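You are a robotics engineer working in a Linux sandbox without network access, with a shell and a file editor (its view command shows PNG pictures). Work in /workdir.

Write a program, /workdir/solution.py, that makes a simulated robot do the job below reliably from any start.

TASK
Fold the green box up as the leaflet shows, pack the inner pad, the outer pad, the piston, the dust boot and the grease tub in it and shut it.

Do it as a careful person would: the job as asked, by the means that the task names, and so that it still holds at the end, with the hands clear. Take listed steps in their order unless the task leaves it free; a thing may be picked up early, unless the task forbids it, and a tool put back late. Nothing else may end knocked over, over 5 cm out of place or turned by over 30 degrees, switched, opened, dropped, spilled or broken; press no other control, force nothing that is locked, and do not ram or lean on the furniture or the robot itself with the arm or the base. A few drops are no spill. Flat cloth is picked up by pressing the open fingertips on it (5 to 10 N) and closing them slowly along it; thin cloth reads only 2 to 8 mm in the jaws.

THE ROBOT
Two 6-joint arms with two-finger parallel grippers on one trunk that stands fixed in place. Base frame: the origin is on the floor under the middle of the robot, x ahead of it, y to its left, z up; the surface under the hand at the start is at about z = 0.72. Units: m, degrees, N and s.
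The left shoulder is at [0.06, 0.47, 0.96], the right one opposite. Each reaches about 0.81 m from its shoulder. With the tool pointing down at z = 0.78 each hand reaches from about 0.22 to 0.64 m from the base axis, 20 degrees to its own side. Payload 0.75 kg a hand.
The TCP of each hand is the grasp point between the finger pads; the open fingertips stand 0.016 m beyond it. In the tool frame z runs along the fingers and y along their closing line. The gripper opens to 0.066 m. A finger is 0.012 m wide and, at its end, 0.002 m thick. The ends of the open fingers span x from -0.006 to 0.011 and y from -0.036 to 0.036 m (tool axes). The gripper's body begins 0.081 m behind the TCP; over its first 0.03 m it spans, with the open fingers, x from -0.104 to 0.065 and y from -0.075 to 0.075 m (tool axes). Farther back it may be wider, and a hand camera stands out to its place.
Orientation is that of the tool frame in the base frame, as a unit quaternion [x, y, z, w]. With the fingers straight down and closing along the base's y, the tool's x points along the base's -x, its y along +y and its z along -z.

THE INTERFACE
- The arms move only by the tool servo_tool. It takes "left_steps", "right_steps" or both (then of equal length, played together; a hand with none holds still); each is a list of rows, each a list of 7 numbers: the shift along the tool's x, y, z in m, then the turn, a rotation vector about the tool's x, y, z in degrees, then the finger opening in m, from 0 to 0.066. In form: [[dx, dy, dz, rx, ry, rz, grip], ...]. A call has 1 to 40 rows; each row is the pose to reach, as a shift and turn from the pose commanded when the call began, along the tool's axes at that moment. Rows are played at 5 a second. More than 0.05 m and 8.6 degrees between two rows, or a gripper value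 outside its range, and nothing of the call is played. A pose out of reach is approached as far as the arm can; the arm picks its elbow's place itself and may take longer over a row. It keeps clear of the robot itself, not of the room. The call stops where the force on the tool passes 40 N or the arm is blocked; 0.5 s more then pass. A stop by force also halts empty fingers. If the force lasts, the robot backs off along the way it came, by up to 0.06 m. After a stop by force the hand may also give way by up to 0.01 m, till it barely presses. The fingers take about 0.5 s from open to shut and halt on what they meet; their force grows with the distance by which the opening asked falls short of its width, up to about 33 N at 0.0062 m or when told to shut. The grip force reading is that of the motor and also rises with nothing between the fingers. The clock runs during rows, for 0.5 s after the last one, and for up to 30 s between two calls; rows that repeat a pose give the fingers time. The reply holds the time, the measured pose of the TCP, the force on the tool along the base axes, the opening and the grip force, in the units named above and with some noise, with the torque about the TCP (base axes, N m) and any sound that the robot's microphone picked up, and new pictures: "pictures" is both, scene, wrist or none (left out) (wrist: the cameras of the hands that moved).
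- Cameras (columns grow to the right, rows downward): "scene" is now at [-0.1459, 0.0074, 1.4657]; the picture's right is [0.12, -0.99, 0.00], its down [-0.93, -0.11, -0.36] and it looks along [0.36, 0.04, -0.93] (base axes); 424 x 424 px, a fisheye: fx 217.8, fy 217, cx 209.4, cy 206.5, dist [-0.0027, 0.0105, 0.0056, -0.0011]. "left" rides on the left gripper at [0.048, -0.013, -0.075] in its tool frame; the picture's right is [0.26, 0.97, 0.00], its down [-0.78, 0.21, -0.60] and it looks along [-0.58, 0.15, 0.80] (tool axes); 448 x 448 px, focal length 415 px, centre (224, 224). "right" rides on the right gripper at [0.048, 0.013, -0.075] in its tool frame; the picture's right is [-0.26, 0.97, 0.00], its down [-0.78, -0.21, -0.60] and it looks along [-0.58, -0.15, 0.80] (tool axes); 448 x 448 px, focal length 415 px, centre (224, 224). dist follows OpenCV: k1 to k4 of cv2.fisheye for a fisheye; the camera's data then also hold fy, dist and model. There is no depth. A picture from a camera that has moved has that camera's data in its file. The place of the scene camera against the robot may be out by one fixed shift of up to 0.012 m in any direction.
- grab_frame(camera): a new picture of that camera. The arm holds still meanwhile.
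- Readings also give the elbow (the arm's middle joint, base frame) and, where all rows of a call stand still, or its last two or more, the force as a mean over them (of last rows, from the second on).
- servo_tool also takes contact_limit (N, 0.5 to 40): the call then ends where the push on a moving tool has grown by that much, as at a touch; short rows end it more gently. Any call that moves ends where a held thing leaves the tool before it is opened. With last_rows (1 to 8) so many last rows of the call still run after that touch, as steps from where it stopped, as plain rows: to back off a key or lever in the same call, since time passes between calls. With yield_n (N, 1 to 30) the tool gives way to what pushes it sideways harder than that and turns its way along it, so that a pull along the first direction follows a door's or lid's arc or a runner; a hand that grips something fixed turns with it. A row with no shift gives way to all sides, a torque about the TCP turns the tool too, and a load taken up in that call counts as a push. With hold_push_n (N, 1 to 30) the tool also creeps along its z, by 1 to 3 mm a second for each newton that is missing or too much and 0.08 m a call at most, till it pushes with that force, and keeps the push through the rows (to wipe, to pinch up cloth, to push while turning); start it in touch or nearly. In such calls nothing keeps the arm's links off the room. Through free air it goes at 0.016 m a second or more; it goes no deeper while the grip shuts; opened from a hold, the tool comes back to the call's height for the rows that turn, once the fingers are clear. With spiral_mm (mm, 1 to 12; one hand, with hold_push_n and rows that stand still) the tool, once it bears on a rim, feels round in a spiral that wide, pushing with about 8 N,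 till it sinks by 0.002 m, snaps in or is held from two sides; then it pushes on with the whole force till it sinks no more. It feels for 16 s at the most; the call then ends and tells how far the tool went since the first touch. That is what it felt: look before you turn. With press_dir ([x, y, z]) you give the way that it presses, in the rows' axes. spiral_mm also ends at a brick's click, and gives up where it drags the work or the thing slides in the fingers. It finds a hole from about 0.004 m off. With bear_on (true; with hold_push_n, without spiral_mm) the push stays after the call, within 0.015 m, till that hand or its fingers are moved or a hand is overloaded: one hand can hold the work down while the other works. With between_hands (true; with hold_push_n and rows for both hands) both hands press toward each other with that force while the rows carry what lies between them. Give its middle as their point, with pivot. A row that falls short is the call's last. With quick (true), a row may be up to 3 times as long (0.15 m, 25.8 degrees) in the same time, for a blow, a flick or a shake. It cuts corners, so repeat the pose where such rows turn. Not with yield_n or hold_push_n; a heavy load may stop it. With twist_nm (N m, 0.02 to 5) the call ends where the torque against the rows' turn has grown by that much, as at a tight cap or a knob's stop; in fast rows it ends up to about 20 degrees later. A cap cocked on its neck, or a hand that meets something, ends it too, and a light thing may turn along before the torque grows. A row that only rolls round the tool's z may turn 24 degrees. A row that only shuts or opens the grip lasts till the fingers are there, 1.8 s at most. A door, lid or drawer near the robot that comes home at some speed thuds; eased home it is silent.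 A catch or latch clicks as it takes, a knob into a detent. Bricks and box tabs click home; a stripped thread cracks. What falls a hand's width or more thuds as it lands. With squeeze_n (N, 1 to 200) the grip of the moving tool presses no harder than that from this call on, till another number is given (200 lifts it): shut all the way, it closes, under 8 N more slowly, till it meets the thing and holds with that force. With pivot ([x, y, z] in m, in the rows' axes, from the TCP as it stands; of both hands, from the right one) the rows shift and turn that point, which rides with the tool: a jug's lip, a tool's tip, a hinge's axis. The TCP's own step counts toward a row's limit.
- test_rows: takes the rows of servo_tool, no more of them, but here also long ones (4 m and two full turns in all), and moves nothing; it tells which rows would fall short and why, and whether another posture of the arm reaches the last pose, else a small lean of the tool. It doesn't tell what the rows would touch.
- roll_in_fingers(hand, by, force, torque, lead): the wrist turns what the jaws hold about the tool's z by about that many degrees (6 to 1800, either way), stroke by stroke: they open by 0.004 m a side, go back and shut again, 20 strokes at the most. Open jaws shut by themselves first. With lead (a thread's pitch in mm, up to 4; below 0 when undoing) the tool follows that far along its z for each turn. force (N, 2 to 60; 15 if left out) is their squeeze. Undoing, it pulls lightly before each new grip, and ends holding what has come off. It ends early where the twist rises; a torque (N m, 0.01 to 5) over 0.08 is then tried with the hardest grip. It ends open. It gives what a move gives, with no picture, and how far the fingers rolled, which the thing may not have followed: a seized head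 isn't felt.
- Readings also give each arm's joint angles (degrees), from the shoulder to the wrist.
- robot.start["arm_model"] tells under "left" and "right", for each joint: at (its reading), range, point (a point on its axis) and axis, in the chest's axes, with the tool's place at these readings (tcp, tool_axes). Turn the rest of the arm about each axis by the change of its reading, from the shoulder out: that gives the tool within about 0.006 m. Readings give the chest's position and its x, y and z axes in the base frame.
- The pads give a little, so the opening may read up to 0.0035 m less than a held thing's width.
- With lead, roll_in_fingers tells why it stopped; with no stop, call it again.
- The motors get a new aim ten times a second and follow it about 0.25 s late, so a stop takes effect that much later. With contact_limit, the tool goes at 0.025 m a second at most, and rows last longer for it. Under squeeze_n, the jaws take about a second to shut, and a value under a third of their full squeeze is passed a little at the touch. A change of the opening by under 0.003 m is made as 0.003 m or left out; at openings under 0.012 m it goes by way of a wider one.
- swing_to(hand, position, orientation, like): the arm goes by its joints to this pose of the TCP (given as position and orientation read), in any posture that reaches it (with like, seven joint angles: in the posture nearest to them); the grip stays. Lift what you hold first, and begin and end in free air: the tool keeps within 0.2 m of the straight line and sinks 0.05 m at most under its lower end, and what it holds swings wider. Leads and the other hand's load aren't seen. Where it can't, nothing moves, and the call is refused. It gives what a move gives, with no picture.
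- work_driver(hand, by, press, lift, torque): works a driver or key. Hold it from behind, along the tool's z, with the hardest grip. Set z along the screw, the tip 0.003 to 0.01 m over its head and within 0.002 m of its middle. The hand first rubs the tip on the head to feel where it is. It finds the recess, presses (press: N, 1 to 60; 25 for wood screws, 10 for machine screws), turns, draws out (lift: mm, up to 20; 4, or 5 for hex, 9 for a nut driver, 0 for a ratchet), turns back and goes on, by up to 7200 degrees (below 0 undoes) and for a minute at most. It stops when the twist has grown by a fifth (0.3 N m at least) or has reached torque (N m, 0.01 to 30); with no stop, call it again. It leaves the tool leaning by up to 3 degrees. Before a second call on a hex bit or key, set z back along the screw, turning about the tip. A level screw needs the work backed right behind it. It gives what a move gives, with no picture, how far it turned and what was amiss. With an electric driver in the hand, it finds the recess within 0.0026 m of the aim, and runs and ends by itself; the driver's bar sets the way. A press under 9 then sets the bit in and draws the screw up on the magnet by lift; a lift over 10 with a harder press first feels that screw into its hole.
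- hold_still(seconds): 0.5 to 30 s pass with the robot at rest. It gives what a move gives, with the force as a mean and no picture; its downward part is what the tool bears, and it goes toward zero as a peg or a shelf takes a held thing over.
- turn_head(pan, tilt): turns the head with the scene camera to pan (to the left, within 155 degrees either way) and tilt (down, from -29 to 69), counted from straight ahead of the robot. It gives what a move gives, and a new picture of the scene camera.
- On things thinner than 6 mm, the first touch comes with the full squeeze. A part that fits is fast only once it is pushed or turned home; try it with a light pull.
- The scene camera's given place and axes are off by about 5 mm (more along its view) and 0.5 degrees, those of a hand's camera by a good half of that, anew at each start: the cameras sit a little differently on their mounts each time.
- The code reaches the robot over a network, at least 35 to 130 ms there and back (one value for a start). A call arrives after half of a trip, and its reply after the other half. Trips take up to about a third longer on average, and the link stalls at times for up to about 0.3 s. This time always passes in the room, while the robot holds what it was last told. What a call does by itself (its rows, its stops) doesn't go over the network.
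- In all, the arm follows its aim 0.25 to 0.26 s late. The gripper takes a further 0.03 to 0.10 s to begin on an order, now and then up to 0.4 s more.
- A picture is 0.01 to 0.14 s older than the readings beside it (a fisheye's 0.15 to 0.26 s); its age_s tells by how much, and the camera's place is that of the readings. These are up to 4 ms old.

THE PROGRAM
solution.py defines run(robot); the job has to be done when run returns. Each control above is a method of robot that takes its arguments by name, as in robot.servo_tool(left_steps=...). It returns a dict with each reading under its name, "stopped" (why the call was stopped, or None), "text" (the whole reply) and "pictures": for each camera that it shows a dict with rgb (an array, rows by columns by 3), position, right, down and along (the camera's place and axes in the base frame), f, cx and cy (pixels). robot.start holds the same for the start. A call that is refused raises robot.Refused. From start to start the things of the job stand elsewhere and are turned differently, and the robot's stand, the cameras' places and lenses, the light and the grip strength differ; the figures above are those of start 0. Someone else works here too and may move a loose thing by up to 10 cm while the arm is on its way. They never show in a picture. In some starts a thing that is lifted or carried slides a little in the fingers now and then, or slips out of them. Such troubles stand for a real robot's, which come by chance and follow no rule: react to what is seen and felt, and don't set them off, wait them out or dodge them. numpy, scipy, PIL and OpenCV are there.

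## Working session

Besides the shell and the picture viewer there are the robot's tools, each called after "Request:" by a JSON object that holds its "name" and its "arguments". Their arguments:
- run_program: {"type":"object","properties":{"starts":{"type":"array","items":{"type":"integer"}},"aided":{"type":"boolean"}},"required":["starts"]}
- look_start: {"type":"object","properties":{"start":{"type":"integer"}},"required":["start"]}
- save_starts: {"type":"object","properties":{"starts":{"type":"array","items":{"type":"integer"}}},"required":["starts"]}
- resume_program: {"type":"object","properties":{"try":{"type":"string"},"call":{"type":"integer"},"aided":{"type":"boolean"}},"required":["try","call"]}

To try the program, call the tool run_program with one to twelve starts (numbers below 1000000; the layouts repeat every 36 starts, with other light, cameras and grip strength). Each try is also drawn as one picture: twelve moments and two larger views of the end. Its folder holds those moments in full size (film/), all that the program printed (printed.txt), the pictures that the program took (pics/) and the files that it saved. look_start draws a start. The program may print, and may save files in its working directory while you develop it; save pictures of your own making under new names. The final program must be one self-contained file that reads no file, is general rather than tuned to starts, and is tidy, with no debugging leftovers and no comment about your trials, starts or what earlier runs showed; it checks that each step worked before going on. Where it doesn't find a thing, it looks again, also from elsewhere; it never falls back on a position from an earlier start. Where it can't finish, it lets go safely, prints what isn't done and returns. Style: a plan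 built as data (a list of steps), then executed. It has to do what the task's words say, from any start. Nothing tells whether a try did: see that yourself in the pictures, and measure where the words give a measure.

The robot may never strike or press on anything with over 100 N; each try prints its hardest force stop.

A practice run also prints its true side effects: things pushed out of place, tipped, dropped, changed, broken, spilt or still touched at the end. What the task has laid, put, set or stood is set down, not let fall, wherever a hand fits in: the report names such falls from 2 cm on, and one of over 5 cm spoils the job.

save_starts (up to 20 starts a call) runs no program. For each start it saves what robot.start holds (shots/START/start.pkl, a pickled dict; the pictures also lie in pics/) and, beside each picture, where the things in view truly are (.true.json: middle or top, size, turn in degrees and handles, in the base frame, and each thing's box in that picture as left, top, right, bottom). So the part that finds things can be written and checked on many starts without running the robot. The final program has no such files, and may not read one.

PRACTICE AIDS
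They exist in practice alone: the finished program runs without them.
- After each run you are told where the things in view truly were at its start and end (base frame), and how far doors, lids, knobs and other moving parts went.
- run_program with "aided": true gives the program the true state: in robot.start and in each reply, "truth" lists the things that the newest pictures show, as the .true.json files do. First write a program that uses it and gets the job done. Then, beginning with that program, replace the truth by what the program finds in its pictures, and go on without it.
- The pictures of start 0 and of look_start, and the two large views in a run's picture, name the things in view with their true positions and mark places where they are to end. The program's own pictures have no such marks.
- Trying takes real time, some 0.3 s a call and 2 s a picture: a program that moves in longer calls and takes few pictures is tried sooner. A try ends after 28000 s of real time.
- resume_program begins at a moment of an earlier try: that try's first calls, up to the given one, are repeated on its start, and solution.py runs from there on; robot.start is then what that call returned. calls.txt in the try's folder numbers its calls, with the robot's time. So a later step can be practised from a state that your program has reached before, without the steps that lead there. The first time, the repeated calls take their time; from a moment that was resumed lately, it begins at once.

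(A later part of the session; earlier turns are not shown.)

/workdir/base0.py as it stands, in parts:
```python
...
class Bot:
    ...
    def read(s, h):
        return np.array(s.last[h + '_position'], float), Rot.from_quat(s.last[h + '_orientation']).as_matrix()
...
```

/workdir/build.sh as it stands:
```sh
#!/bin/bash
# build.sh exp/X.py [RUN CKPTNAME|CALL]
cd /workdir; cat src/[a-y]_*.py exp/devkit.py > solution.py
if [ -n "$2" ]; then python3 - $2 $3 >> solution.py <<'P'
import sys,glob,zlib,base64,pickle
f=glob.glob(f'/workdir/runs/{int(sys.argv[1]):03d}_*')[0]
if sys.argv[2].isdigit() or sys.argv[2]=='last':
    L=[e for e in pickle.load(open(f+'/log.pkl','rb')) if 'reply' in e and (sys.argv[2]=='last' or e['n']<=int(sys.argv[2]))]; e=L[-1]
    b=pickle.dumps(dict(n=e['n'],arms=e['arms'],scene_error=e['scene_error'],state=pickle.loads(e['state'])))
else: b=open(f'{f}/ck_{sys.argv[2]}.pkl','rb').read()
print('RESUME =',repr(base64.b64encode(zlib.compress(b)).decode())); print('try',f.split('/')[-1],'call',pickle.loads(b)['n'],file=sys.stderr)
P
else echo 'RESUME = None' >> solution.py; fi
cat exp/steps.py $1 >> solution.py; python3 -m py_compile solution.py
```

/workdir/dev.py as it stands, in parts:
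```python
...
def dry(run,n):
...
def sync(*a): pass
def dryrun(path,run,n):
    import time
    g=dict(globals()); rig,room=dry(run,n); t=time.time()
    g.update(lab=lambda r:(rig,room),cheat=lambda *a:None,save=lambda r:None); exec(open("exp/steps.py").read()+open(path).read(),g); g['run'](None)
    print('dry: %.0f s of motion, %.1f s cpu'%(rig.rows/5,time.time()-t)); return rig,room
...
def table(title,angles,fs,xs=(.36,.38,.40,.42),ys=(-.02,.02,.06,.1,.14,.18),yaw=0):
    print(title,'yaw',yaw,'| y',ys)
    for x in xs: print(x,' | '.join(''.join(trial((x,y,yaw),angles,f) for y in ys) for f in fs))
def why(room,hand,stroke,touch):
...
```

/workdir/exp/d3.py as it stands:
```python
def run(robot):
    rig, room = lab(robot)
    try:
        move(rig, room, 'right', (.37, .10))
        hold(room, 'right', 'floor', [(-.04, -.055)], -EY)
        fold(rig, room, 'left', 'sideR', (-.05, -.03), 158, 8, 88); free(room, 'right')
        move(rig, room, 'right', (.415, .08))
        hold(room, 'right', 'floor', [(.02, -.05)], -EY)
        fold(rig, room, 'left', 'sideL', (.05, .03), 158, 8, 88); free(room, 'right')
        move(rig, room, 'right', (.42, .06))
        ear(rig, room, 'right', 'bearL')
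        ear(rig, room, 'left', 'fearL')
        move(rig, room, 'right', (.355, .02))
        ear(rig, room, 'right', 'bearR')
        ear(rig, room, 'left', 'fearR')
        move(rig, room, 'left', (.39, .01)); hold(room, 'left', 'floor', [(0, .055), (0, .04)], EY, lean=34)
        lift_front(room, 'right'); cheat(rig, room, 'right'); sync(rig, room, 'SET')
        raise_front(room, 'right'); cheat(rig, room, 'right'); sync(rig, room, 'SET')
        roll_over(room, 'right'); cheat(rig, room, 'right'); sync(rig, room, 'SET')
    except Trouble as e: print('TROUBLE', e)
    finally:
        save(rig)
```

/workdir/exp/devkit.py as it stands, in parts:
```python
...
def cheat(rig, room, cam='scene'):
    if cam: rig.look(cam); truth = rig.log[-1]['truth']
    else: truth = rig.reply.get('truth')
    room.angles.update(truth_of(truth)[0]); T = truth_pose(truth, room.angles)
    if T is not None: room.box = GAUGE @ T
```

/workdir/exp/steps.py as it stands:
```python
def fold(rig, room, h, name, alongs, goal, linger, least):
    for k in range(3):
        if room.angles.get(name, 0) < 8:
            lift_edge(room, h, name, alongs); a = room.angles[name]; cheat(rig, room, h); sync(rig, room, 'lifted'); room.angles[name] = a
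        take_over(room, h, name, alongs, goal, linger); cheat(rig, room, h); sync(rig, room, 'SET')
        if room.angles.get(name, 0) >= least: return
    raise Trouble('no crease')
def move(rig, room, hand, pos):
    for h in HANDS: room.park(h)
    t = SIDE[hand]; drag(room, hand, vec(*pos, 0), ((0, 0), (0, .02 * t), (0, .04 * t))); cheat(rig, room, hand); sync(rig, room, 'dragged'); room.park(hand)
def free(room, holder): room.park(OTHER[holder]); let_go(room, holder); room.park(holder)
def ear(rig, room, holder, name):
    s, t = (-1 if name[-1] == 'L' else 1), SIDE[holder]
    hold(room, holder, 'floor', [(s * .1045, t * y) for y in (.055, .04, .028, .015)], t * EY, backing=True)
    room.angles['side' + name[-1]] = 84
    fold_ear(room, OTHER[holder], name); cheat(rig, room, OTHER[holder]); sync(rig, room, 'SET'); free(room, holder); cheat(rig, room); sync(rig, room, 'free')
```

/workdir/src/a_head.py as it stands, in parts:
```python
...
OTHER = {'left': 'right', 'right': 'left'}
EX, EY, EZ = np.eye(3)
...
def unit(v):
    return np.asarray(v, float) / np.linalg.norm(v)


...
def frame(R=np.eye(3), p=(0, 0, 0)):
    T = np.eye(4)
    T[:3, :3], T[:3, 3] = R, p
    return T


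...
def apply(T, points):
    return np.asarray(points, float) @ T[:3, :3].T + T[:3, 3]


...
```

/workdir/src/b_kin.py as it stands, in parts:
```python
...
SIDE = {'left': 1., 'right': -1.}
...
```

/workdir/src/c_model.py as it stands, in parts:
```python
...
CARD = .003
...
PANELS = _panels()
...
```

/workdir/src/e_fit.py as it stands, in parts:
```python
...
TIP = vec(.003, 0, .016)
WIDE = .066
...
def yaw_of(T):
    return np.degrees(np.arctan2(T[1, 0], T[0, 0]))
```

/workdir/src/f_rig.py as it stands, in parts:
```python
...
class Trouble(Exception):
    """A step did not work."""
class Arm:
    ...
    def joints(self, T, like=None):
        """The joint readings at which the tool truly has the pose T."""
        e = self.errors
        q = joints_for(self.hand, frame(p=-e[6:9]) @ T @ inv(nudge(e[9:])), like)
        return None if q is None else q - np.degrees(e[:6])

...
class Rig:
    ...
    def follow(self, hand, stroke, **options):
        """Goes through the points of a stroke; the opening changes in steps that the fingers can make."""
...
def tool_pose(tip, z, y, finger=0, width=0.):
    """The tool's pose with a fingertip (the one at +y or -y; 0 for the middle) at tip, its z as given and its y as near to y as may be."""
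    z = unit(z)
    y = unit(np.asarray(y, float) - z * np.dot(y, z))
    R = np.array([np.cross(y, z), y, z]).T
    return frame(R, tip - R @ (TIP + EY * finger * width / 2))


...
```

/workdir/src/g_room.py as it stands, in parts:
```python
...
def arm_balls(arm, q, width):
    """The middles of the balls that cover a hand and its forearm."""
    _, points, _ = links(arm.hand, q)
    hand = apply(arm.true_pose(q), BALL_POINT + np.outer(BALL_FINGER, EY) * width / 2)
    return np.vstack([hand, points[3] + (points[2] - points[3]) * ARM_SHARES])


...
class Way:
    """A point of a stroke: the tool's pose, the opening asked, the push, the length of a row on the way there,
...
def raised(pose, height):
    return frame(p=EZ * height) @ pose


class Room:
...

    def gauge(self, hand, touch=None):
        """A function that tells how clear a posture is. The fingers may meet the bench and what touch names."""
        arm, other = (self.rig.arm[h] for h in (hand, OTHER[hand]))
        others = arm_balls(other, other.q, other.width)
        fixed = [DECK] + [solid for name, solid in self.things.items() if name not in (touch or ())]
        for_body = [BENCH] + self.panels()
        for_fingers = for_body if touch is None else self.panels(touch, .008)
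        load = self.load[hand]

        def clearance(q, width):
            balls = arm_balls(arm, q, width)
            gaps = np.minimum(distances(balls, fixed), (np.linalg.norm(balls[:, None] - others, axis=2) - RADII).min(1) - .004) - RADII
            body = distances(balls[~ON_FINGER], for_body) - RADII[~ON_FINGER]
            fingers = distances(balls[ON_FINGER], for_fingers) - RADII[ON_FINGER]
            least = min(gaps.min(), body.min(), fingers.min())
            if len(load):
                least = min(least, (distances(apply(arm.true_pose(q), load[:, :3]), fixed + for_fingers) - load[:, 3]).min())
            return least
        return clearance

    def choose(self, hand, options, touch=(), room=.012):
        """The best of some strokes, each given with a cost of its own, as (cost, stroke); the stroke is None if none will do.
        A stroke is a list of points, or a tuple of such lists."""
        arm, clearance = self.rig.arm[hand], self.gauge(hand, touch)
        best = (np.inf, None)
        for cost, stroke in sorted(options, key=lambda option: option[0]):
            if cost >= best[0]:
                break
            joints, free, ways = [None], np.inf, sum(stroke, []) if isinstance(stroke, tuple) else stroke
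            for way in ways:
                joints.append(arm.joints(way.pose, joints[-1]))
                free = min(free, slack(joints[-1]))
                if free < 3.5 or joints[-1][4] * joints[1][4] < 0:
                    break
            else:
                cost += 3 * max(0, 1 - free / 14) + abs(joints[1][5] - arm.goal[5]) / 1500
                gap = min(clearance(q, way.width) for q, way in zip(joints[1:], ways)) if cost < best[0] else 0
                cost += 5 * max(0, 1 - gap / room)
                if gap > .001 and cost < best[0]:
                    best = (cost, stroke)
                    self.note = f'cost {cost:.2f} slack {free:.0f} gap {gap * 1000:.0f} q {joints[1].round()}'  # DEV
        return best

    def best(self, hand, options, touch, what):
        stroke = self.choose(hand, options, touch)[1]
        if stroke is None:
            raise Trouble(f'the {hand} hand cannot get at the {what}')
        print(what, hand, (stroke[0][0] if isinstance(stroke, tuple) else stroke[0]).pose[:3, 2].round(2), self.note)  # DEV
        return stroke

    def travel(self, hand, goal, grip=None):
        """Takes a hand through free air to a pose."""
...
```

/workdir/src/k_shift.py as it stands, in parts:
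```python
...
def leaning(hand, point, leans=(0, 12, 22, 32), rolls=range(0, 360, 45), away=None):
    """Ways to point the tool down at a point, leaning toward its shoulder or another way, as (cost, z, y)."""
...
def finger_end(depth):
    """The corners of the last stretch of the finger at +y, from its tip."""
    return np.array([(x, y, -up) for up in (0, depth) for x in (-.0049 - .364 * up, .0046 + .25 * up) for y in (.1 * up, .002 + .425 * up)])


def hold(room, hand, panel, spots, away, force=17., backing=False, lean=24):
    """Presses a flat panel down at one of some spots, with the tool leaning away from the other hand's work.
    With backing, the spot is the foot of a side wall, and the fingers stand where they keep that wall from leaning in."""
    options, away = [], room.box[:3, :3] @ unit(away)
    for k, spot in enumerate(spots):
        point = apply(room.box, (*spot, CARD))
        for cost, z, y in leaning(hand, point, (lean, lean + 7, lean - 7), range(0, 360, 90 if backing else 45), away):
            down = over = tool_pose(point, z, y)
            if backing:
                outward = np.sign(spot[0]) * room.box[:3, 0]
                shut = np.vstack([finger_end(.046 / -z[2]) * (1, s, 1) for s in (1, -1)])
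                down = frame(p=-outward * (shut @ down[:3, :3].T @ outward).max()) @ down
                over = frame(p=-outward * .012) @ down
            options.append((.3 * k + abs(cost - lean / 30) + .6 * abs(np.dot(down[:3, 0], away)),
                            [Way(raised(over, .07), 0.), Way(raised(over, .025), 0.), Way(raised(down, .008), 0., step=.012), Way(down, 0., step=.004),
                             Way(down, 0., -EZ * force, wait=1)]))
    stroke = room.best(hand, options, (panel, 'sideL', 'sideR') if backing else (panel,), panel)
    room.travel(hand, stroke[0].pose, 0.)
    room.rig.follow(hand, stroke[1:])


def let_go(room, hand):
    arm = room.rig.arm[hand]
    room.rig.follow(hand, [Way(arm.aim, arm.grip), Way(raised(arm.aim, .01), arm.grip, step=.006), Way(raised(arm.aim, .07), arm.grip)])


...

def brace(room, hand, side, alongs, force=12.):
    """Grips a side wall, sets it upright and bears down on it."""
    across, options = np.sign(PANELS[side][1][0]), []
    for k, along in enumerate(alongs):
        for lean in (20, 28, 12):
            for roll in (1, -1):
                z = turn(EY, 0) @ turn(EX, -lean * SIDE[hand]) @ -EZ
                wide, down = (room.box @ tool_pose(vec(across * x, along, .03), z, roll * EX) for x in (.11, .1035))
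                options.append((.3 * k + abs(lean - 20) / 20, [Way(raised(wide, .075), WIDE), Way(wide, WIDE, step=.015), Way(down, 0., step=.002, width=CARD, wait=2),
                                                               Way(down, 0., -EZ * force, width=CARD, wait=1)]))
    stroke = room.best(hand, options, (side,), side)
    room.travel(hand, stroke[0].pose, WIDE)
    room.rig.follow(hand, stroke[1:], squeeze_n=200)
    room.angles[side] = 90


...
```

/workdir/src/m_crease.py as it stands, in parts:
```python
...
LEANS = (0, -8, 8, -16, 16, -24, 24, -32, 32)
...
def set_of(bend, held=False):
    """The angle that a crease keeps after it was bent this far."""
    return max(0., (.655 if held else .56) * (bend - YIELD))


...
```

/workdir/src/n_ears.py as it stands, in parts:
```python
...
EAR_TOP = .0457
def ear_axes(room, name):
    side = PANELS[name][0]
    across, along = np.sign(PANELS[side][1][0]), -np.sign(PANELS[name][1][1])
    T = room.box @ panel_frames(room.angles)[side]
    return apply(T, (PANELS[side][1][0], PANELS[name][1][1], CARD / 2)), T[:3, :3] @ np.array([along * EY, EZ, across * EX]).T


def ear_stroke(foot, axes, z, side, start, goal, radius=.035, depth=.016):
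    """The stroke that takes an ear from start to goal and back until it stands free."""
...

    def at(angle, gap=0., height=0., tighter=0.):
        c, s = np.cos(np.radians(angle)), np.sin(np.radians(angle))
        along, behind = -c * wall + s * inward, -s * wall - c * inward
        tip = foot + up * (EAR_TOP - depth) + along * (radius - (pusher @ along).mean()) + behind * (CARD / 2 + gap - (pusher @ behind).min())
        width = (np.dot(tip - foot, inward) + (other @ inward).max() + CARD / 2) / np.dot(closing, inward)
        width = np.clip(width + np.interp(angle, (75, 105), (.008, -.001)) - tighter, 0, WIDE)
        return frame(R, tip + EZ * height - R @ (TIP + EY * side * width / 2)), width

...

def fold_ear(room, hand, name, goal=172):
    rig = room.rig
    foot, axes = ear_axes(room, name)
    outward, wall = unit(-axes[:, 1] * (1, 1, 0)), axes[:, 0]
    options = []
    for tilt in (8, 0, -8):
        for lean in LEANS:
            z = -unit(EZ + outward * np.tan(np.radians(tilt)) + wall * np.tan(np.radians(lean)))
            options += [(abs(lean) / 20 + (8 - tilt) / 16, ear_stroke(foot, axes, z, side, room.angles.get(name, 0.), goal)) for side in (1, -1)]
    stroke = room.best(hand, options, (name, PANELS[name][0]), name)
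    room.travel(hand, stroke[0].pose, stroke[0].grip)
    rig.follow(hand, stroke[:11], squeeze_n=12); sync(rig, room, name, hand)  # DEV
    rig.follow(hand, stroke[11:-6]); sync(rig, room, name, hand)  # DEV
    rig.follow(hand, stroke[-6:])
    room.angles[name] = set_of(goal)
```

```bash
cd /workdir
cat > /tmp/t.py <<'P'
import sys; sys.path.insert(0,'/workdir')
from dev import *
rig,room=dry(48,230)
print(room.box[:3,3],yaw_of(room.box),room.angles)
room.angles['sideR']=84
name='bearR'
foot, axes = ear_axes(room, name)
outward, wall = unit(-axes[:, 1] * (1, 1, 0)), axes[:, 0]
for tilt in (8,0,-8):
  for lean in (-32,-24,-16,16,24,32):
    z = -unit(EZ + outward * np.tan(np.radians(tilt)) + wall * np.tan(np.radians(lean)))
    for side in (1,-1):
        if lean*1<0 and tilt==8 or tilt==0: print(tilt,lean,side,why(room,'left',ear_stroke(foot,axes,z,side,-33,172),(name,'sideR')))
P
python3 /tmp/t.py
```

```text
[0.363 0.024 0.72 ] 2.67275741544916 {'lid': -0.1, 'back': 0.0, 'wingL': 0.3, 'flap': 0.2, 'wingR': 0.4, 'bearL': 89.8, 'bearR': -32.6, 'sideL': 80.5, 'sideR': 87.8, 'front': 0.1, 'top': -0.1, 'inner': 0.1, 'fearL': 89.7, 'fearR': -32.7}
8 -32 1 slack 18@1 [26. 52. 73. 43. 52. 91.] other -5@21
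8 -32 -1 slack 18@1 [ 26.  52.  72.  43.  52. -88.] other -6@22
8 -24 1 slack 17@1 [ 28.  53.  68.  32.  56. 102.] other -15@20
8 -24 -1 slack 17@1 [ 29.  53.  67.  31.  57. -77.] other -15@18
8 -16 1 slack 15@1 [ 31.  55.  62.  22.  62. 112.] other -21@22
8 -16 -1 slack 14@1 [ 31.  56.  60.  22.  63. -67.] other -22@16
0 -32 1 slack 22@1 [28. 48. 81. 45. 41. 88.] other -7@21
0 -32 -1 slack 22@1 [ 28.  48.  80.  44.  42. -90.] other -13@21
0 -24 1 slack 21@1 [ 30.  49.  76.  31.  44. 103.] other -18@21
0 -24 -1 slack 21@1 [ 30.  49.  75.  30.  45. -76.] other -23@19
0 -16 1 slack 20@1 [ 32.  50.  71.  19.  50. 114.] other -24@20
0 -16 -1 slack 19@1 [ 33.  51.  69.  19.  51. -65.] other -30@22
0 16 1 slack -90@20 None other -52@18
0 16 -1 slack -90@19 None other -58@18
0 24 1 slack -90@0 None other -59@16
0 24 -1 slack -90@0 None other -59@15
0 32 1 slack -90@0 None other -55@26
0 32 -1 slack -90@0 None other -41@10
```

```bash
cd /workdir; python3 - <<'P'
s=open('src/g_room.py').read()
s=s.replace('''    def gauge(self, hand, touch=None):
        """A function that tells how clear a posture is. The fingers may meet the bench and what touch names."""
        arm, other = (self.rig.arm[h] for h in (hand, OTHER[hand]))
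        others = arm_balls(other, other.q, other.width)
''','''    def gauge(self, hand, touch=None, beside=None):
        """A function that tells how clear a posture is. The fingers may meet the bench and what touch names.
        The other hand is where it stands now, or at the point beside."""
        arm, other = (self.rig.arm[h] for h in (hand, OTHER[hand]))
        others = arm_balls(other, other.joints(beside.pose), beside.width) if beside else arm_balls(other, other.q, other.width)
''')
s=s.replace("def choose(self, hand, options, touch=(), room=.012):","def choose(self, hand, options, touch=(), beside=None, room=.012):").replace("self.gauge(hand, touch)\n        best = (np.inf","self.gauge(hand, touch, beside)\n        best = (np.inf")
s=s.replace('''    def best(self, hand, options, touch, what):''','''    def pair(self, holder, holds, held, options, touch):
        """The hold that goes best with one of the other hand's strokes, as (cost of both, hold)."""
        costs = sorted((self.choose(holder, [option], held) for option in holds), key=lambda pair: pair[0])
        best = (np.inf, None)
        for cost, stroke in costs[:16]:
            if cost < best[0]:
                best = min(best, (cost + self.choose(OTHER[holder], options, touch, stroke[-1])[0], stroke), key=lambda pair: pair[0])
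        return best

    def best(self, hand, options, touch, what):''')
open('src/g_room.py','w').write(s)
s=open('src/k_shift.py').read()
a=s.index('def hold(room'); b=s.index('def let_go')
s=s[:a]+'''def hold_options(room, hand, spots, away, force=17., backing=False, lean=24):
    """Ways to press a flat panel down at one of some spots, with the tool leaning away from the other hand's work.
    With backing, the spot is the foot of a side wall, and the fingers stand where they keep that wall from leaning in."""
    options, away = [], room.box[:3, :3] @ unit(away)
    for k, spot in enumerate(spots):
        point = apply(room.box, (*spot, CARD))
        for cost, z, y in leaning(hand, point, (lean, lean + 7, lean - 7, lean + 14), range(0, 360, 90 if backing else 45), away):
            down = over = tool_pose(point, z, y)
            if backing:
                outward = np.sign(spot[0]) * room.box[:3, 0]
                shut = np.vstack([finger_end(.046 / -z[2]) * (1, s, 1) for s in (1, -1)])
                down = frame(p=-outward * (shut @ down[:3, :3].T @ outward).max()) @ down
                over = frame(p=-outward * .018) @ down
            options.append((.3 * k + abs(cost - lean / 30) + .6 * abs(np.dot(down[:3, 0], away)),
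                            [Way(raised(over, .07), 0.), Way(raised(over, .025), 0.), Way(raised(down, .008), 0., step=.012), Way(down, 0., step=.004),
                             Way(down, 0., -EZ * force, wait=1)]))
    return options


def hold(room, hand, panel, spots, away, work=None, **how):
    options, held = hold_options(room, hand, spots, away, **how), (panel, 'sideL', 'sideR') if how.get('backing') else (panel,)
    if work:
        cost, stroke = room.pair(hand, options, held, *work)
        if stroke is None:
            raise Trouble('no way for both hands')
        options = [(0, stroke)]
        print('pair cost %.2f' % cost)  # DEV
    stroke = room.best(hand, options, held, panel)
    room.travel(hand, stroke[0].pose, 0.)
    room.rig.follow(hand, stroke[1:])


'''+s[b:s.index('def brace')].rstrip()+'\n'
open('src/k_shift.py','w').write(s)
s=open('src/n_ears.py').read()
a=s.index('def fold_ear')
s=s[:a]+'''def ear_options(room, name, goal=172):
    foot, axes = ear_axes(room, name)
    outward, wall = unit(-axes[:, 1] * (1, 1, 0)), axes[:, 0]
    options = []
    for tilt in (8, 0, -8):
        for lean in (-16, -24, -32, -39):
            z = -unit(EZ + outward * np.tan(np.radians(tilt)) + wall * np.tan(np.radians(lean)))
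            options += [(abs(lean) / 20 + (8 - tilt) / 16, ear_stroke(foot, axes, z, side, room.angles.get(name, 0.), goal)) for side in (1, -1)]
    return options, (name, PANELS[name][0])


def fold_ear(room, hand, name, goal=172):
    rig = room.rig
    stroke = room.best(hand, *ear_options(room, name, goal), name)
    room.travel(hand, stroke[0].pose, stroke[0].grip)
    rig.follow(hand, stroke[:-6], squeeze_n=12); sync(rig, room, name, hand)  # DEV
    rig.follow(hand, stroke[-6:])
    room.angles[name] = set_of(goal)
'''
s=s.replace("def at(angle, gap=0., height=0., tighter=0.):","def at(angle, gap=0., height=0.):").replace(" - tighter, 0, WIDE",", 0, WIDE")
s=s.replace("along * (radius - (pusher","along * (np.interp(angle, (-50, 0), (.025, radius)) - (pusher")
open('src/n_ears.py','w').write(s)
s=open('exp/steps.py').read()
s=s.replace('''    hold(room, holder, 'floor', [(s * .1045, t * y) for y in (.055, .04, .028, .015)], t * EY, backing=True)
    room.angles['side' + name[-1]] = 84
''','''    room.angles['side' + name[-1]] = 84
    hold(room, holder, 'floor', [(s * .1045, t * y) for y in (.055, .04, .028, .015)], t * EY, ear_options(room, name), backing=True)
''')
open('exp/steps.py','w').write(s)
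s=open('exp/d3.py').read()
s=s.replace("158, 8, 88","166, 9, 92")
open('exp/d3.py','w').write(s)
P
cat > /tmp/t.py <<'P'
import sys; sys.path.insert(0,'/workdir')
from dev import *
exec(open('exp/steps.py').read()); cheat=lambda *a:None
A=dict(sideL=99,sideR=99,fearL=-42,bearL=-42,fearR=-42,bearR=-42)
def f(h,n):
    def g(room):
        s, t = (-1 if n[-1] == 'L' else 1), SIDE[h]; room.angles['side'+n[-1]]=84
        c,st=room.pair(h,hold_options(room,h,[(s * .1045, t * y) for y in (.055, .04, .028, .015)], t * EY,backing=True),('floor','sideL','sideR'),*ear_options(room,n))
        print('cost %.2f'%c if st else 'TROUBLE')
    return g
import time;t=time.time()
table('L',A,[f('right','bearL'),f('left','fearL')],xs=(.41,.43,.45),ys=(-.02,.02,.06))
table('R',A,[f('right','bearR'),f('left','fearR')],xs=(.33,.35,.37),ys=(-.02,0.,.02,.05)); print(time.time()-t)
P
python3 /tmp/t.py
```

```text
L yaw 0 | y (-0.02, 0.02, 0.06)
0.41   3.8  3.8  3.8 |   3.8  3.8  3.8
0.43   3.3  3.7  3.5 |   3.7  3.7  3.2
0.45   3.0  3.5  3.2 |   3.7  3.3  3.2
R yaw 0 | y (-0.02, 0.0, 0.02, 0.05)
0.33   2.8  2.8  2.8  3.2 |   2.8  2.8  2.8  3.0
0.35   3.1  2.8  3.2  3.8 |   3.0  2.8  3.0  3.3
0.37   3.4  3.7  4.1  4.1 |   4.2  3.9  3.3  3.8
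82.80485463142395
```

```bash
cd /workdir; python3 - <<'P'
s=open('exp/d3.py').read()
s=s.replace("(.355, .02)","(.345, .01)").replace("(.42, .06)","(.43, .05)")
open('exp/d3.py','w').write(s)
L=s.split('\n'); del L[3:5]; L.insert(2,"    room.angles['sideR'] = 11")
open('exp/e2.py','w').write('\n'.join(L))
P
head -8 exp/e2.py; ./build.sh exp/e2.py 48 143
```

```text
def run(robot):
    rig, room = lab(robot)
    room.angles['sideR'] = 11
    try:
        fold(rig, room, 'left', 'sideR', (-.05, -.03), 166, 9, 92); free(room, 'right')
        move(rig, room, 'right', (.415, .08))
        hold(room, 'right', 'floor', [(.02, -.05)], -EY)
        fold(rig, room, 'left', 'sideL', (.05, .03), 166, 9, 92); free(room, 'right')try 048_start34 call 142
```

Request:
{"name": "resume_program", "arguments": {"try": "048_start34", "call": 143, "aided": true}}

```text
start 34: the program ran to its end; ended at 610 s after 151 calls; force stops 7, the hardest at 40 N; side effects: none; picture: runs/050_start34/film.png
truly, at the start (base frame, m): green box middle [0.419, 0.02, 0.721], turned -4.0 degrees; inner pad middle [0.285, -0.14, 0.728], turned -55.0 degrees; green box inside top [0.419, 0.022, 0.723], turned -4.0 degrees; outer pad middle [0.587, -0.21, 0.728], turned -152.0 degrees; piston middle [0.32, -0.273, 0.733], turned 165.0 degrees; dust boot middle [0.4, -0.21, 0.728], turned -4.0 degrees; grease tub middle [0.615, -0.116, 0.732], turned -122.0 degrees; green box back wall middle [0.426, 0.12, 0.721], turned to -0.0 degrees (shut 90.0, open 0.0); green box left side middle [0.293, 0.028, 0.721], turned to 0.0 degrees (shut 90.0, open 0.0); green box front wall middle [0.412, -0.081, 0.721], turned to -0.0 degrees (shut 90.0, open 0.0); green box right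 side middle [0.544, 0.011, 0.721], turned to 0.0 degrees (shut 90.0, open 0.0); green box left back ear middle [0.3, 0.128, 0.721], turned to 0.0 degrees (shut 90.0, open 0.0); green box right back ear middle [0.551, 0.111, 0.721], turned to 0.0 degrees (shut 90.0, open 0.0); green box wall top middle [0.41, -0.108, 0.721], turned to -0.0 degrees (shut 90.0, open 0.0); green box lid middle [0.432, 0.216, 0.721], turned to 0.0 degrees (shut 90.0, open 0.0); green box left front ear middle [0.286, -0.074, 0.721], turned to -0.0 degrees (shut 90.0, open 0.0)
truly, at the end (base frame, m): green box middle [0.398, 0.002, 0.722], turned 8.0 degrees; inner pad middle [0.279, -0.196, 0.728], turned -35.0 degrees; green box inside top [0.398, 0.004, 0.723], turned 8.0 degrees; outer pad middle [0.587, -0.21, 0.728], turned -152.0 degrees; piston middle [0.32, -0.273, 0.733], turned 165.0 degrees; dust boot middle [0.401, -0.211, 0.728], turned -3.0 degrees; grease tub middle [0.615, -0.116, 0.732], turned -122.0 degrees; green box back wall middle [0.384, 0.102, 0.722], turned to -0.1 degrees (shut 90.0, open 0.0); green box inner wall middle [0.411, -0.09, 0.783], turned to 65.2 degrees (shut 90.0, open 0.0); green box wall top middle [0.413, -0.105, 0.762], turned to 15.3 degrees (shut 90.0, open 0.0); green box left back ear middle [0.303, 0.081, 0.747], turned to 47.0 degrees (shut 90.0, open 0.0); green box front wall middle [0.411, -0.089, 0.74], turned to 51.3 degrees (shut 90.0, open 0.0); green box right front ear middle [0.482, -0.063, 0.747], turned to 84.7 degrees (shut 90.0, open 0.0); green box right side middle [0.5, 0.017, 0.746], turned to 86.7 degrees (shut 90.0, open 0.0); green box lid middle [0.37, 0.197, 0.721], turned to 0.0 degrees (shut 90.0, open 0.0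); green box left side middle [0.296, -0.012, 0.746], turned to 86.7 degrees (shut 90.0, open 0.0)
truly, parts that move: green box back wall turns from 90 (shut) to 0 (open) degrees: -0 at the start, -0.1 to 0.2 on the way, -0.1 at the end; green box left side turns from 90 (shut) to 0 (open) degrees: 0 at the start, 0 to 160.4 on the way, 86.7 at the end; green box front wall turns from 90 (shut) to 0 (open) degrees: -0 at the start, -0.2 to 91.6 on the way, 51.3 at the end; green box right side turns from 90 (shut) to 0 (open) degrees: 0 at the start, 0 to 160.4 on the way, 86.7 at the end; green box left back ear turns from 90 (shut) to 0 (open) degrees: 0 at the start, -76.9 to 90.5 on the way, 47 at the end; green box right back ear turns from 90 (shut) to 0 (open) degrees: 0 at the start, -76.9 to 172 on the way, 90.6 at the end; green box wall top turns from 90 (shut) to 0 (open) degrees: -0 at the start, -0.1 to 34.6 on the way, 15.3 at the end; green box lid turns from 90 (shut) to 0 (open) degrees: 0 at the start, -0.2 to 0 on the way, 0 at the end
 scoop      tip -20 -123 61.7 miss 0.2 1.7 -0.9 F 3 3 4 w 1.9 g 21 | fearR 82 front 44 inner 7 top 15 | 397 10 721 y9 t0
280 scoop      tip -20 -121 24.0 miss -0.2 1.5 -3.8 F -8 -15 15 w 2.2 g 21 | front -0 inner 91 top 23 | 397 10 721 y9 t0
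281 scoop      tip -21 -143 91.2 miss -1.2 0.1 -3.8 F 6 6 -7 w 40.0 g 0 | front 18 inner 46 top 15 | 397 10 721 y9 t0
282 SET        |  | 397 10 721 y9 t0
inner wall right [-0.08  0.57 -0.82] cost 0.03 slack 15 gap 19 q [ 24.  31. 105.  51.  45. -20.]
284 roll       tip -0 -74 56.8 miss -0.1 2.3 3.2 F -11 -8 8 w 17.9 g 0 | fearR 88 front 85 inner 52 top 18 | 398 10 721 y9 t0
285 roll       tip -0 -66 49.3 miss -0.3 -0.0 1.4 F -12 -10 10 w 27.8 g 0 | fearR 96 front 92 inner 67 sideR 78 top 19 | 398 10 721 y9 t0
286 roll       tip 2 -64 50.6 miss 1.8 -0.4 13.6 F -20 -21 27 w 26.2 g 0 | inner 75 sideR 80 top 21 | 398 10 721 y9 t0
stopped: stopped in row 2 (right hand): the force on the tool passed its limit at 40 N (the readings are from after the stop); the commanded pose is now the measured one []
287 roll       tip 3 -63 48.9 miss 0.0 0.0 0.0 F 14 11 2 w 27.8 g 0 | inner 80 | 398 10 721 y9 t0
stopped: stopped in row 5 (right hand): the force on the tool passed its limit at 40 N (the readings are from after the stop); the commanded pose is now the measured one []
288 roll       tip 3 -64 43.1 miss 0.0 0.0 0.0 F 14 14 3 w 26.2 g 7 | fearR 91 front 90 inner 95 sideR 83 top 26 | 398 10 721 y9 t0
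stopped: stopped in row 5 (right hand): the force on the tool passed its limit at 40 N (the readings are from after the stop); the commanded pose is now the measured one []
289 roll       tip 2 -64 37.6 miss 0.0 0.0 0.0 F 6 8 0 w 25.9 g 9 | inner 106 sideL 84 sideR 84 | 398 10 721 y9 t0
stopped: stopped in row 5 (right hand): the force on the tool passed its limit at 40 N (the readings are from after the stop); the commanded pose is now the measured one []
290 roll       tip 2 -66 36.5 miss 0.0 0.0 0.0 F -9 -9 1 w 20.5 g 18 | inner 113 sideL 85 top 29 | 398 10 721 y9 t0
stopped: stopped in row 4 (right hand): the force on the tool passed its limit at 40 N (the readings are from after the stop); the commanded pose is now the measured one []
291 roll       tip 3 -67 33.5 miss 0.0 0.0 0.0 F -3 -3 -1 w 18.9 g 18 | inner 116 sideR 86 top 34 | 398 11 721 y9 t0
292 roll       tip -2 -72 99.3 miss -2.2 1.3 -2.9 F -0 -0 -8 w 28.5 g 0 | fearR 85 front 51 inner 65 sideL 87 sideR 87 top 15 | 398 2 722 y8 t0
293 SET        |  | 398 2 722 y8 t0
```

```bash
cd /workdir; grep -vE "^floor|cost" runs/050_start34/printed.txt | cut -c1-175 | head -48
```

```text
148 work       tip 42 50 23.0 miss 7.6 0.2 8.5 F 10 -3 16 w 65.9 g 0 | bearR -10 fearR -10 sideR 140 | 366 102 721 y3 t0
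154 held       tip 36 51 14.3 miss 1.8 0.7 -0.2 F 10 -5 19 w 65.9 g 1 | bearR -77 fearR -77 sideR 160 | 366 102 721 y3 t0
156 SET        | bearR -42 fearR -42 sideR 94 | 366 102 721 y3 t0
165 dragged    | sideR 93 | 414 79 721 y6 t0
173 work       tip -118 52 15.4 miss -4.3 2.1 -1.3 F -20 16 20 w 52.5 g 7 | sideL 36 | 415 80 721 y6 t0
175 lifted     | sideL 12 | 415 80 721 y6 t0
stopped: stopped in row 26 (left hand): the force on the tool passed its limit at 40 N (the readings are from after the stop); the commanded pose is now the measured one []
179 work       tip -37 49 26.7 miss 0.0 0.0 0.0 F -1 1 4 w 65.9 g 0 | bearL -25 fearL -25 sideL 145 | 415 80 721 y5 t0
181 SET        | bearL -8 fearL -8 sideL 76 | 418 80 721 y4 t0
186 work       tip -32 49 23.7 miss 2.3 -1.4 9.2 F -12 14 22 w 65.9 g 0 | bearL -19 fearL -19 sideL 146 | 426 78 721 y3 t0
192 held       tip -28 48 16.3 miss 6.5 -1.5 1.8 F -6 5 17 w 65.9 g 0 | bearL -77 fearL -77 sideL 160 | 426 78 721 y3 t0
194 SET        | bearL -43 fearL -43 sideL 95 | 427 78 721 y3 t0
204 dragged    |  | 431 49 721 y2 t0
stopped: stopped in row 25 (left hand): the force on the tool passed its limit at 40 N (the readings are from after the stop); the commanded pose is now the measured one []
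209 bearL      tip -83 72 30.5 miss 0.0 0.0 0.0 F 3 -4 -2 w 36.2 g 0 | bearL 90 sideL 83 | 435 41 721 y0 t0
211 SET        | bearL 48 sideL 84 | 433 10 721 y4 t0
217 free       |  | 433 10 722 y4 t0
221 fearL      tip -99 -38 31.2 miss 2.7 -1.8 -0.6 F -3 -9 8 w 8.0 g 12 | fearL 172 | 435 13 721 y6 t0
223 SET        | fearL 91 sideL 82 | 435 13 721 y6 t0
227 free       |  | 435 13 721 y6 t0
233 dragged    |  | 358 11 721 y4 t0
238 bearR      tip 103 42 32.0 miss 2.0 4.6 0.7 F -18 19 3 w 6.7 g 17 | bearR 172 sideR 83 | 359 11 721 y4 t0
240 SET        | bearR 91 | 359 11 721 y4 t0
244 free       |  | 360 11 721 y4 t0
stopped: stopped in row 31 (right hand): the held thing left the tool; the commanded pose is now the measured one []
249 fearR      tip 100 -37 30.4 miss -1.3 -0.9 -1.4 F -13 -10 5 w 0.0 g 17 | fearR 147 sideR 67 | 368 13 721 y8 t0
251 SET        | fearR 82 sideR 76 | 368 13 721 y8 t0
255 free       |  | 368 12 721 y8 t0
261 dragged    |  | 396 11 721 y9 t0
270 work       tip -2 -125 33.9 miss -1.5 -2.8 -1.7 F -17 -24 11 w 65.9 g 1 | inner 19 top 35 | 397 10 721 y9 t0
272 SET        | inner 5 top 13 | 397 10 721 y9 t0
278 scoop      tip -18 -69 95.4 miss 1.7 0.2 2.0 F -11 -10 5 w 30.1 g 0 | fearR 84 front 72 inner 11 top 25 | 397 10 721 y9 t0
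279 scoop      tip -20 -123 61.7 miss 0.2 1.7 -0.9 F 3 3 4 w 1.9 g 21 | fearR 82 front 44 inner 7 top 15 | 397 10 721 y9 t0
280 scoop      tip -20 -121 24.0 miss -0.2 1.5 -3.8 F -8 -15 15 w 2.2 g 21 | front -0 inner 91 top 23 | 397 10 721 y9 t0
281 scoop      tip -21 -143 91.2 miss -1.2 0.1 -3.8 F 6 6 -7 w 40.0 g 0 | front 18 inner 46 top 15 | 397 10 721 y9 t0
282 SET        |  | 397 10 721 y9 t0
284 roll       tip -0 -74 56.8 miss -0.1 2.3 3.2 F -11 -8 8 w 17.9 g 0 | fearR 88 front 85 inner 52 top 18 | 398 10 721 y9 t0
285 roll       tip -0 -66 49.3 miss -0.3 -0.0 1.4 F -12 -10 10 w 27.8 g 0 | fearR 96 front 92 inner 67 sideR 78 top 19 | 398 10 721 y9 t0
286 roll       tip 2 -64 50.6 miss 1.8 -0.4 13.6 F -20 -21 27 w 26.2 g 0 | inner 75 sideR 80 top 21 | 398 10 721 y9 t0
stopped: stopped in row 2 (right hand): the force on the tool passed its limit at 40 N (the readings are from after the stop); the commanded pose is now the measured one []
287 roll       tip 3 -63 48.9 miss 0.0 0.0 0.0 F 14 11 2 w 27.8 g 0 | inner 80 | 398 10 721 y9 t0
stopped: stopped in row 5 (right hand): the force on the tool passed its limit at 40 N (the readings are from after the stop); the commanded pose is now the measured one []
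288 roll       tip 3 -64 43.1 miss 0.0 0.0 0.0 F 14 14 3 w 26.2 g 7 | fearR 91 front 90 inner 95 sideR 83 top 26 | 398 10 721 y9 t0
stopped: stopped in row 5 (right hand): the force on the tool passed its limit at 40 N (the readings are from after the stop); the commanded pose is now the measured one []
289 roll       tip 2 -64 37.6 miss 0.0 0.0 0.0 F 6 8 0 w 25.9 g 9 | inner 106 sideL 84 sideR 84 | 398 10 721 y9 t0
stopped: stopped in row 5 (right hand): the force on the tool passed its limit at 40 N (the readings are from after the stop); the commanded pose is now the measured one []
290 roll       tip 2 -66 36.5 miss 0.0 0.0 0.0 F -9 -9 1 w 20.5 g 18 | inner 113 sideL 85 top 29 | 398 10 721 y9 t0
stopped: stopped in row 4 (right hand): the force on the tool passed its limit at 40 N (the readings are from after the stop); the commanded pose is now the measured one []
```

```bash
cd /workdir
python3 - <<'P'
s=open('src/n_ears.py').read()
a=s.index('    def at(angle'); b=s.index('def ear_options')
s=s[:a]+'''    def pushing(angle, gap):
        c, s = np.cos(np.radians(angle)), np.sin(np.radians(angle))
        along, behind = -c * wall + s * inward, -s * wall - c * inward
        out = np.interp(angle, (-50, 0), (.025, radius))
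        tip = foot + up * (EAR_TOP - depth) + along * (out - (pusher @ along).mean()) + behind * (CARD / 2 + gap - (pusher @ behind).min())
        return tip, (np.dot(tip - foot, inward) + (other @ inward).max() + CARD / 2) / np.dot(closing, inward)

    def at(angle, gap=0., height=0.):
        tip, width = pushing(angle, gap)
        if angle < 90:
            width = pushing(min(90, angle + 40), gap)[1]
        width = np.clip(width + np.interp(angle, (100, 135), (.012, -.001)), 0, WIDE)
        return frame(R, tip + EZ * height - R @ (TIP + EY * side * width / 2)), width

    first = min(start, 0) if start < 40 else start
    ways = [at(first, .008, .05), at(first, .008, -.004)] + [at(a, 0, np.interp(a, (40, 110), (-.004, 0))) for a in np.arange(first, goal, 11.)] + [at(goal)]
    stroke = [Way(pose, width, step=.01 if k else .025) for k, (pose, width) in enumerate(ways)]
    stroke[-1].grip, stroke[-1].wait = 0., 3
    return stroke + [Way(*at(a, gap, height), step=.015) for a, gap, height in ((160, 0, 0), (140, 0, 0), (120, 0, 0), (100, .002, 0), (90, .004, .005), (90, .004, .05))]


'''+s[b:]
s=s.replace("rig.follow(hand, stroke[:-6], squeeze_n=12); sync(rig, room, name, hand)  # DEV","for a, b, f in ((1, 11, 200), (11, -12, 200), (-12, -6, 12)): rig.follow(hand, stroke[a:b], squeeze_n=f); sync(rig, room, name, hand)  # DEV").replace("rig.follow(hand, stroke[-6:])","rig.follow(hand, stroke[-6:], squeeze_n=200)")
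s+='''

def upright_options(room, name):
    """Strokes that push a side wall in until its ears stand on the floor."""
    outward, options = np.sign(PANELS[name][1][0]) * EX, []
    for along in (-.04, -.015, .015, .04):
        for lean in LEANS:
            for tilt in (10, 0):
                for y in (EY, -EY):
                    R = tool_pose(np.zeros(3), -(EZ + outward * np.tan(np.radians(tilt)) + EY * np.tan(np.radians(lean))), y)[:3, :3]
                    shut = np.vstack([finger_end(.015 / -R[2, 2]) * (1, s, 1) for s in (1, -1)]) @ R.T
                    far, near = (room.box @ frame(R, outward * (x - (shut @ outward).min()) + (0, along, .034) - R @ TIP) for x in (.124, .099))
                    options.append((abs(lean) / 20 + (10 - tilt) / 10, [Way(raised(far, .05), 0.), Way(far, 0.), Way(near, 0., room.box[:3, :3] @ outward * -2, .005, wait=1),
                                                                         Way(far, 0., step=.012), Way(raised(far, .05), 0.)]))
    return options, (name,)


def set_upright(room, hand, name):
    stroke = room.best(hand, *upright_options(room, name), name)
    room.travel(hand, stroke[0].pose, 0.)
    room.rig.follow(hand, stroke[1:3]); sync(room.rig, room, 'nudge', hand)  # DEV
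    room.rig.follow(hand, stroke[3:])
    room.angles[name] = 90
'''
open('src/n_ears.py','w').write(s)
s=open('exp/d3.py').read()
s=s.replace("166, 9, 92","154, 9, 89").replace("        roll_over","        for n in ('sideL', 'sideR'): set_upright(room, 'right', n); cheat(rig, room, 'right'); sync(rig, room, 'SET')\n        roll_over")
open('exp/d3.py','w').write(s)
L=s.split('\n'); del L[3:9]
open('exp/e2.py','w').write('\n'.join(L))
P
cat exp/e2.py; grep -n "204 dragged" -A3 runs/050_start34/printed.txt; sed -n '200,207p' runs/050_start34/calls.txt | cut -c1-100
cat > /tmp/t.py <<'P'
import sys; sys.path.insert(0,'/workdir')
from dev import *
dryrun('exp/e2.py',50,198)
P
python3 /tmp/t.py
```

```text
def run(robot):
    rig, room = lab(robot)
    try:
        move(rig, room, 'right', (.43, .05))
        ear(rig, room, 'right', 'bearL')
        ear(rig, room, 'left', 'fearL')
        move(rig, room, 'right', (.345, .01))
        ear(rig, room, 'right', 'bearR')
        ear(rig, room, 'left', 'fearR')
        move(rig, room, 'left', (.39, .01)); hold(room, 'left', 'floor', [(0, .055), (0, .04)], EY, lean=34)
        lift_front(room, 'right'); cheat(rig, room, 'right'); sync(rig, room, 'SET')
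        raise_front(room, 'right'); cheat(rig, room, 'right'); sync(rig, room, 'SET')
        for n in ('sideL', 'sideR'): set_upright(room, 'right', n); cheat(rig, room, 'right'); sync(rig, room, 'SET')
        roll_over(room, 'right'); cheat(rig, room, 'right'); sync(rig, room, 'SET')
    except Trouble as e: print('TROUBLE', e)
    finally:
        save(rig)
20:204 dragged    |  | 431 49 721 y2 t0
21-pair cost 3.70
22-floor right [-0.01  0.29 -0.96] cost 0.03 slack 18 gap 15 q [55. 46. 68. 13. 51. 48.]
23-bearL left [ 0.02 -0.63 -0.78] cost 2.53 slack 16 gap 21 q [  44.   19.  130.   91.   25. -126.]
200 375.0 s servo_tool
201 375.8 s servo_tool
202 380.3 s servo_tool
203 383.9 s servo_tool
204 385.7 s servo_tool
205 385.8 s grab_frame
206 390.1 s servo_tool
207 396.8 s servo_tool
floor right [ 0.22  0.3  -0.93] cost 1.54 slack 13 gap 28 q [54. 49. 62.  0. 45.  1.]
pair cost 3.70
floor right [-0.01  0.29 -0.96] cost 0.03 slack 18 gap 15 q [55. 46. 68. 13. 51. 48.]
bearL left [ 0.02 -0.63 -0.78] cost 2.53 slack 16 gap 21 q [  44.   19.  130.   91.   25. -126.]
pair cost 3.53
floor left [ 0.01 -0.29 -0.96] cost 0.09 slack 21 gap 14 q [ 48.  33.  93.  19.  41. 128.]
fearL right [-0.02  0.41 -0.91] cost 1.74 slack 14 gap 13 q [ 57.  29. 103.  28.  30. -56.]
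floor right [ 0.22  0.3  -0.93] cost 1.39 slack 12 gap 12 q [ 54.  48.  64.   0.  45. -44.]
pair cost 2.94
floor right [-0.02  0.41 -0.91] cost 1.20 slack 16 gap 9 q [47. 44. 74. 23. 45. 33.]
bearR left [-0.12 -0.28 -0.95] cost 0.84 slack 14 gap 13 q [ 34.  50.  59.  21.  68. -62.]
pair cost 2.98
floor left [ 0.01 -0.29 -0.96] cost 0.03 slack 17 gap 12 q [46. 43. 75. 17. 50. 39.]
fearR right [-0.14  0.52 -0.84] cost 1.82 slack 13 gap 17 q [ 33.  51.  63.  37.  59. -77.]
floor left [ 0.  0. -1.] cost 0.36 slack 14 gap 38 q [56. 43. 71.  2. 66. 88.]
floor left [ 0.02 -0.56 -0.83] cost 0.00 slack 18 gap 26 q [ 40.  33. 100.  53.  32.   1.]
inner wall right [-0.    0.07 -1.  ] cost 0.03 slack 23 gap 50 q [43. 33. 92.  4. 51. 40.]
front wall right [-0.02  0.59 -0.81] cost 0.14 slack 14 gap 38 q [ 27.  25. 113.  57.  38. -18.]
sideL right [ 0.  0. -1.] cost 1.09 slack 29 gap 12 q [66. 34. 86. -0. 58. 65.]
sideR right [-0.02  0.41 -0.91] cost 5.78 slack 5 gap 9 q [  37.   61.   39.   22.   66. -149.]
inner wall right [-0.02  0.57 -0.82] cost 0.09 slack 16 gap 19 q [ 25.  26. 114.  57.  38. -21.]
dry: 240 s of motion, 8.0 s cpu
```

```bash
cd /workdir; cat >> exp/steps.py <<'P'
def upright(rig, room, holder, name):
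    t = SIDE[holder]; hold(room, holder, 'floor', [(0, .04 * t), (0, 0)], t * EY, upright_options(room, name))
    set_upright(room, OTHER[holder], name); cheat(rig, room, OTHER[holder]); sync(rig, room, 'SET'); free(room, holder); cheat(rig, room); sync(rig, room, 'free')
P
python3 - <<'P'
s=open('exp/d3.py').read()
s=s.replace("        for n in ('sideL', 'sideR'): set_upright(room, 'right', n); cheat(rig, room, 'right'); sync(rig, room, 'SET')\n","")
s=s.replace("'fearL')","'fearL'); upright(rig, room, 'left', 'sideL')").replace("'fearR')","'fearR'); upright(rig, room, 'left', 'sideR')")
open('exp/d3.py','w').write(s)
L=s.split('\n'); del L[3:10]
open('exp/e2.py','w').write('\n'.join(L))
P
sed -i 's/198/204/' /tmp/t.py; python3 /tmp/t.py | grep -E "side|dry|TROU"; ./build.sh exp/e2.py 50 204
```

```text
sideL right [ 0.17  0.01 -0.98] cost 0.05 slack 22 gap 21 q [ 67.  41.  74. -10.  59.  71.]
sideR right [-0.01  0.28 -0.96] cost 2.39 slack 11 gap 13 q [42. 54. 50. 13. 64. 37.]
dry: 246 s of motion, 8.6 s cputry 050_start34 call 203
```

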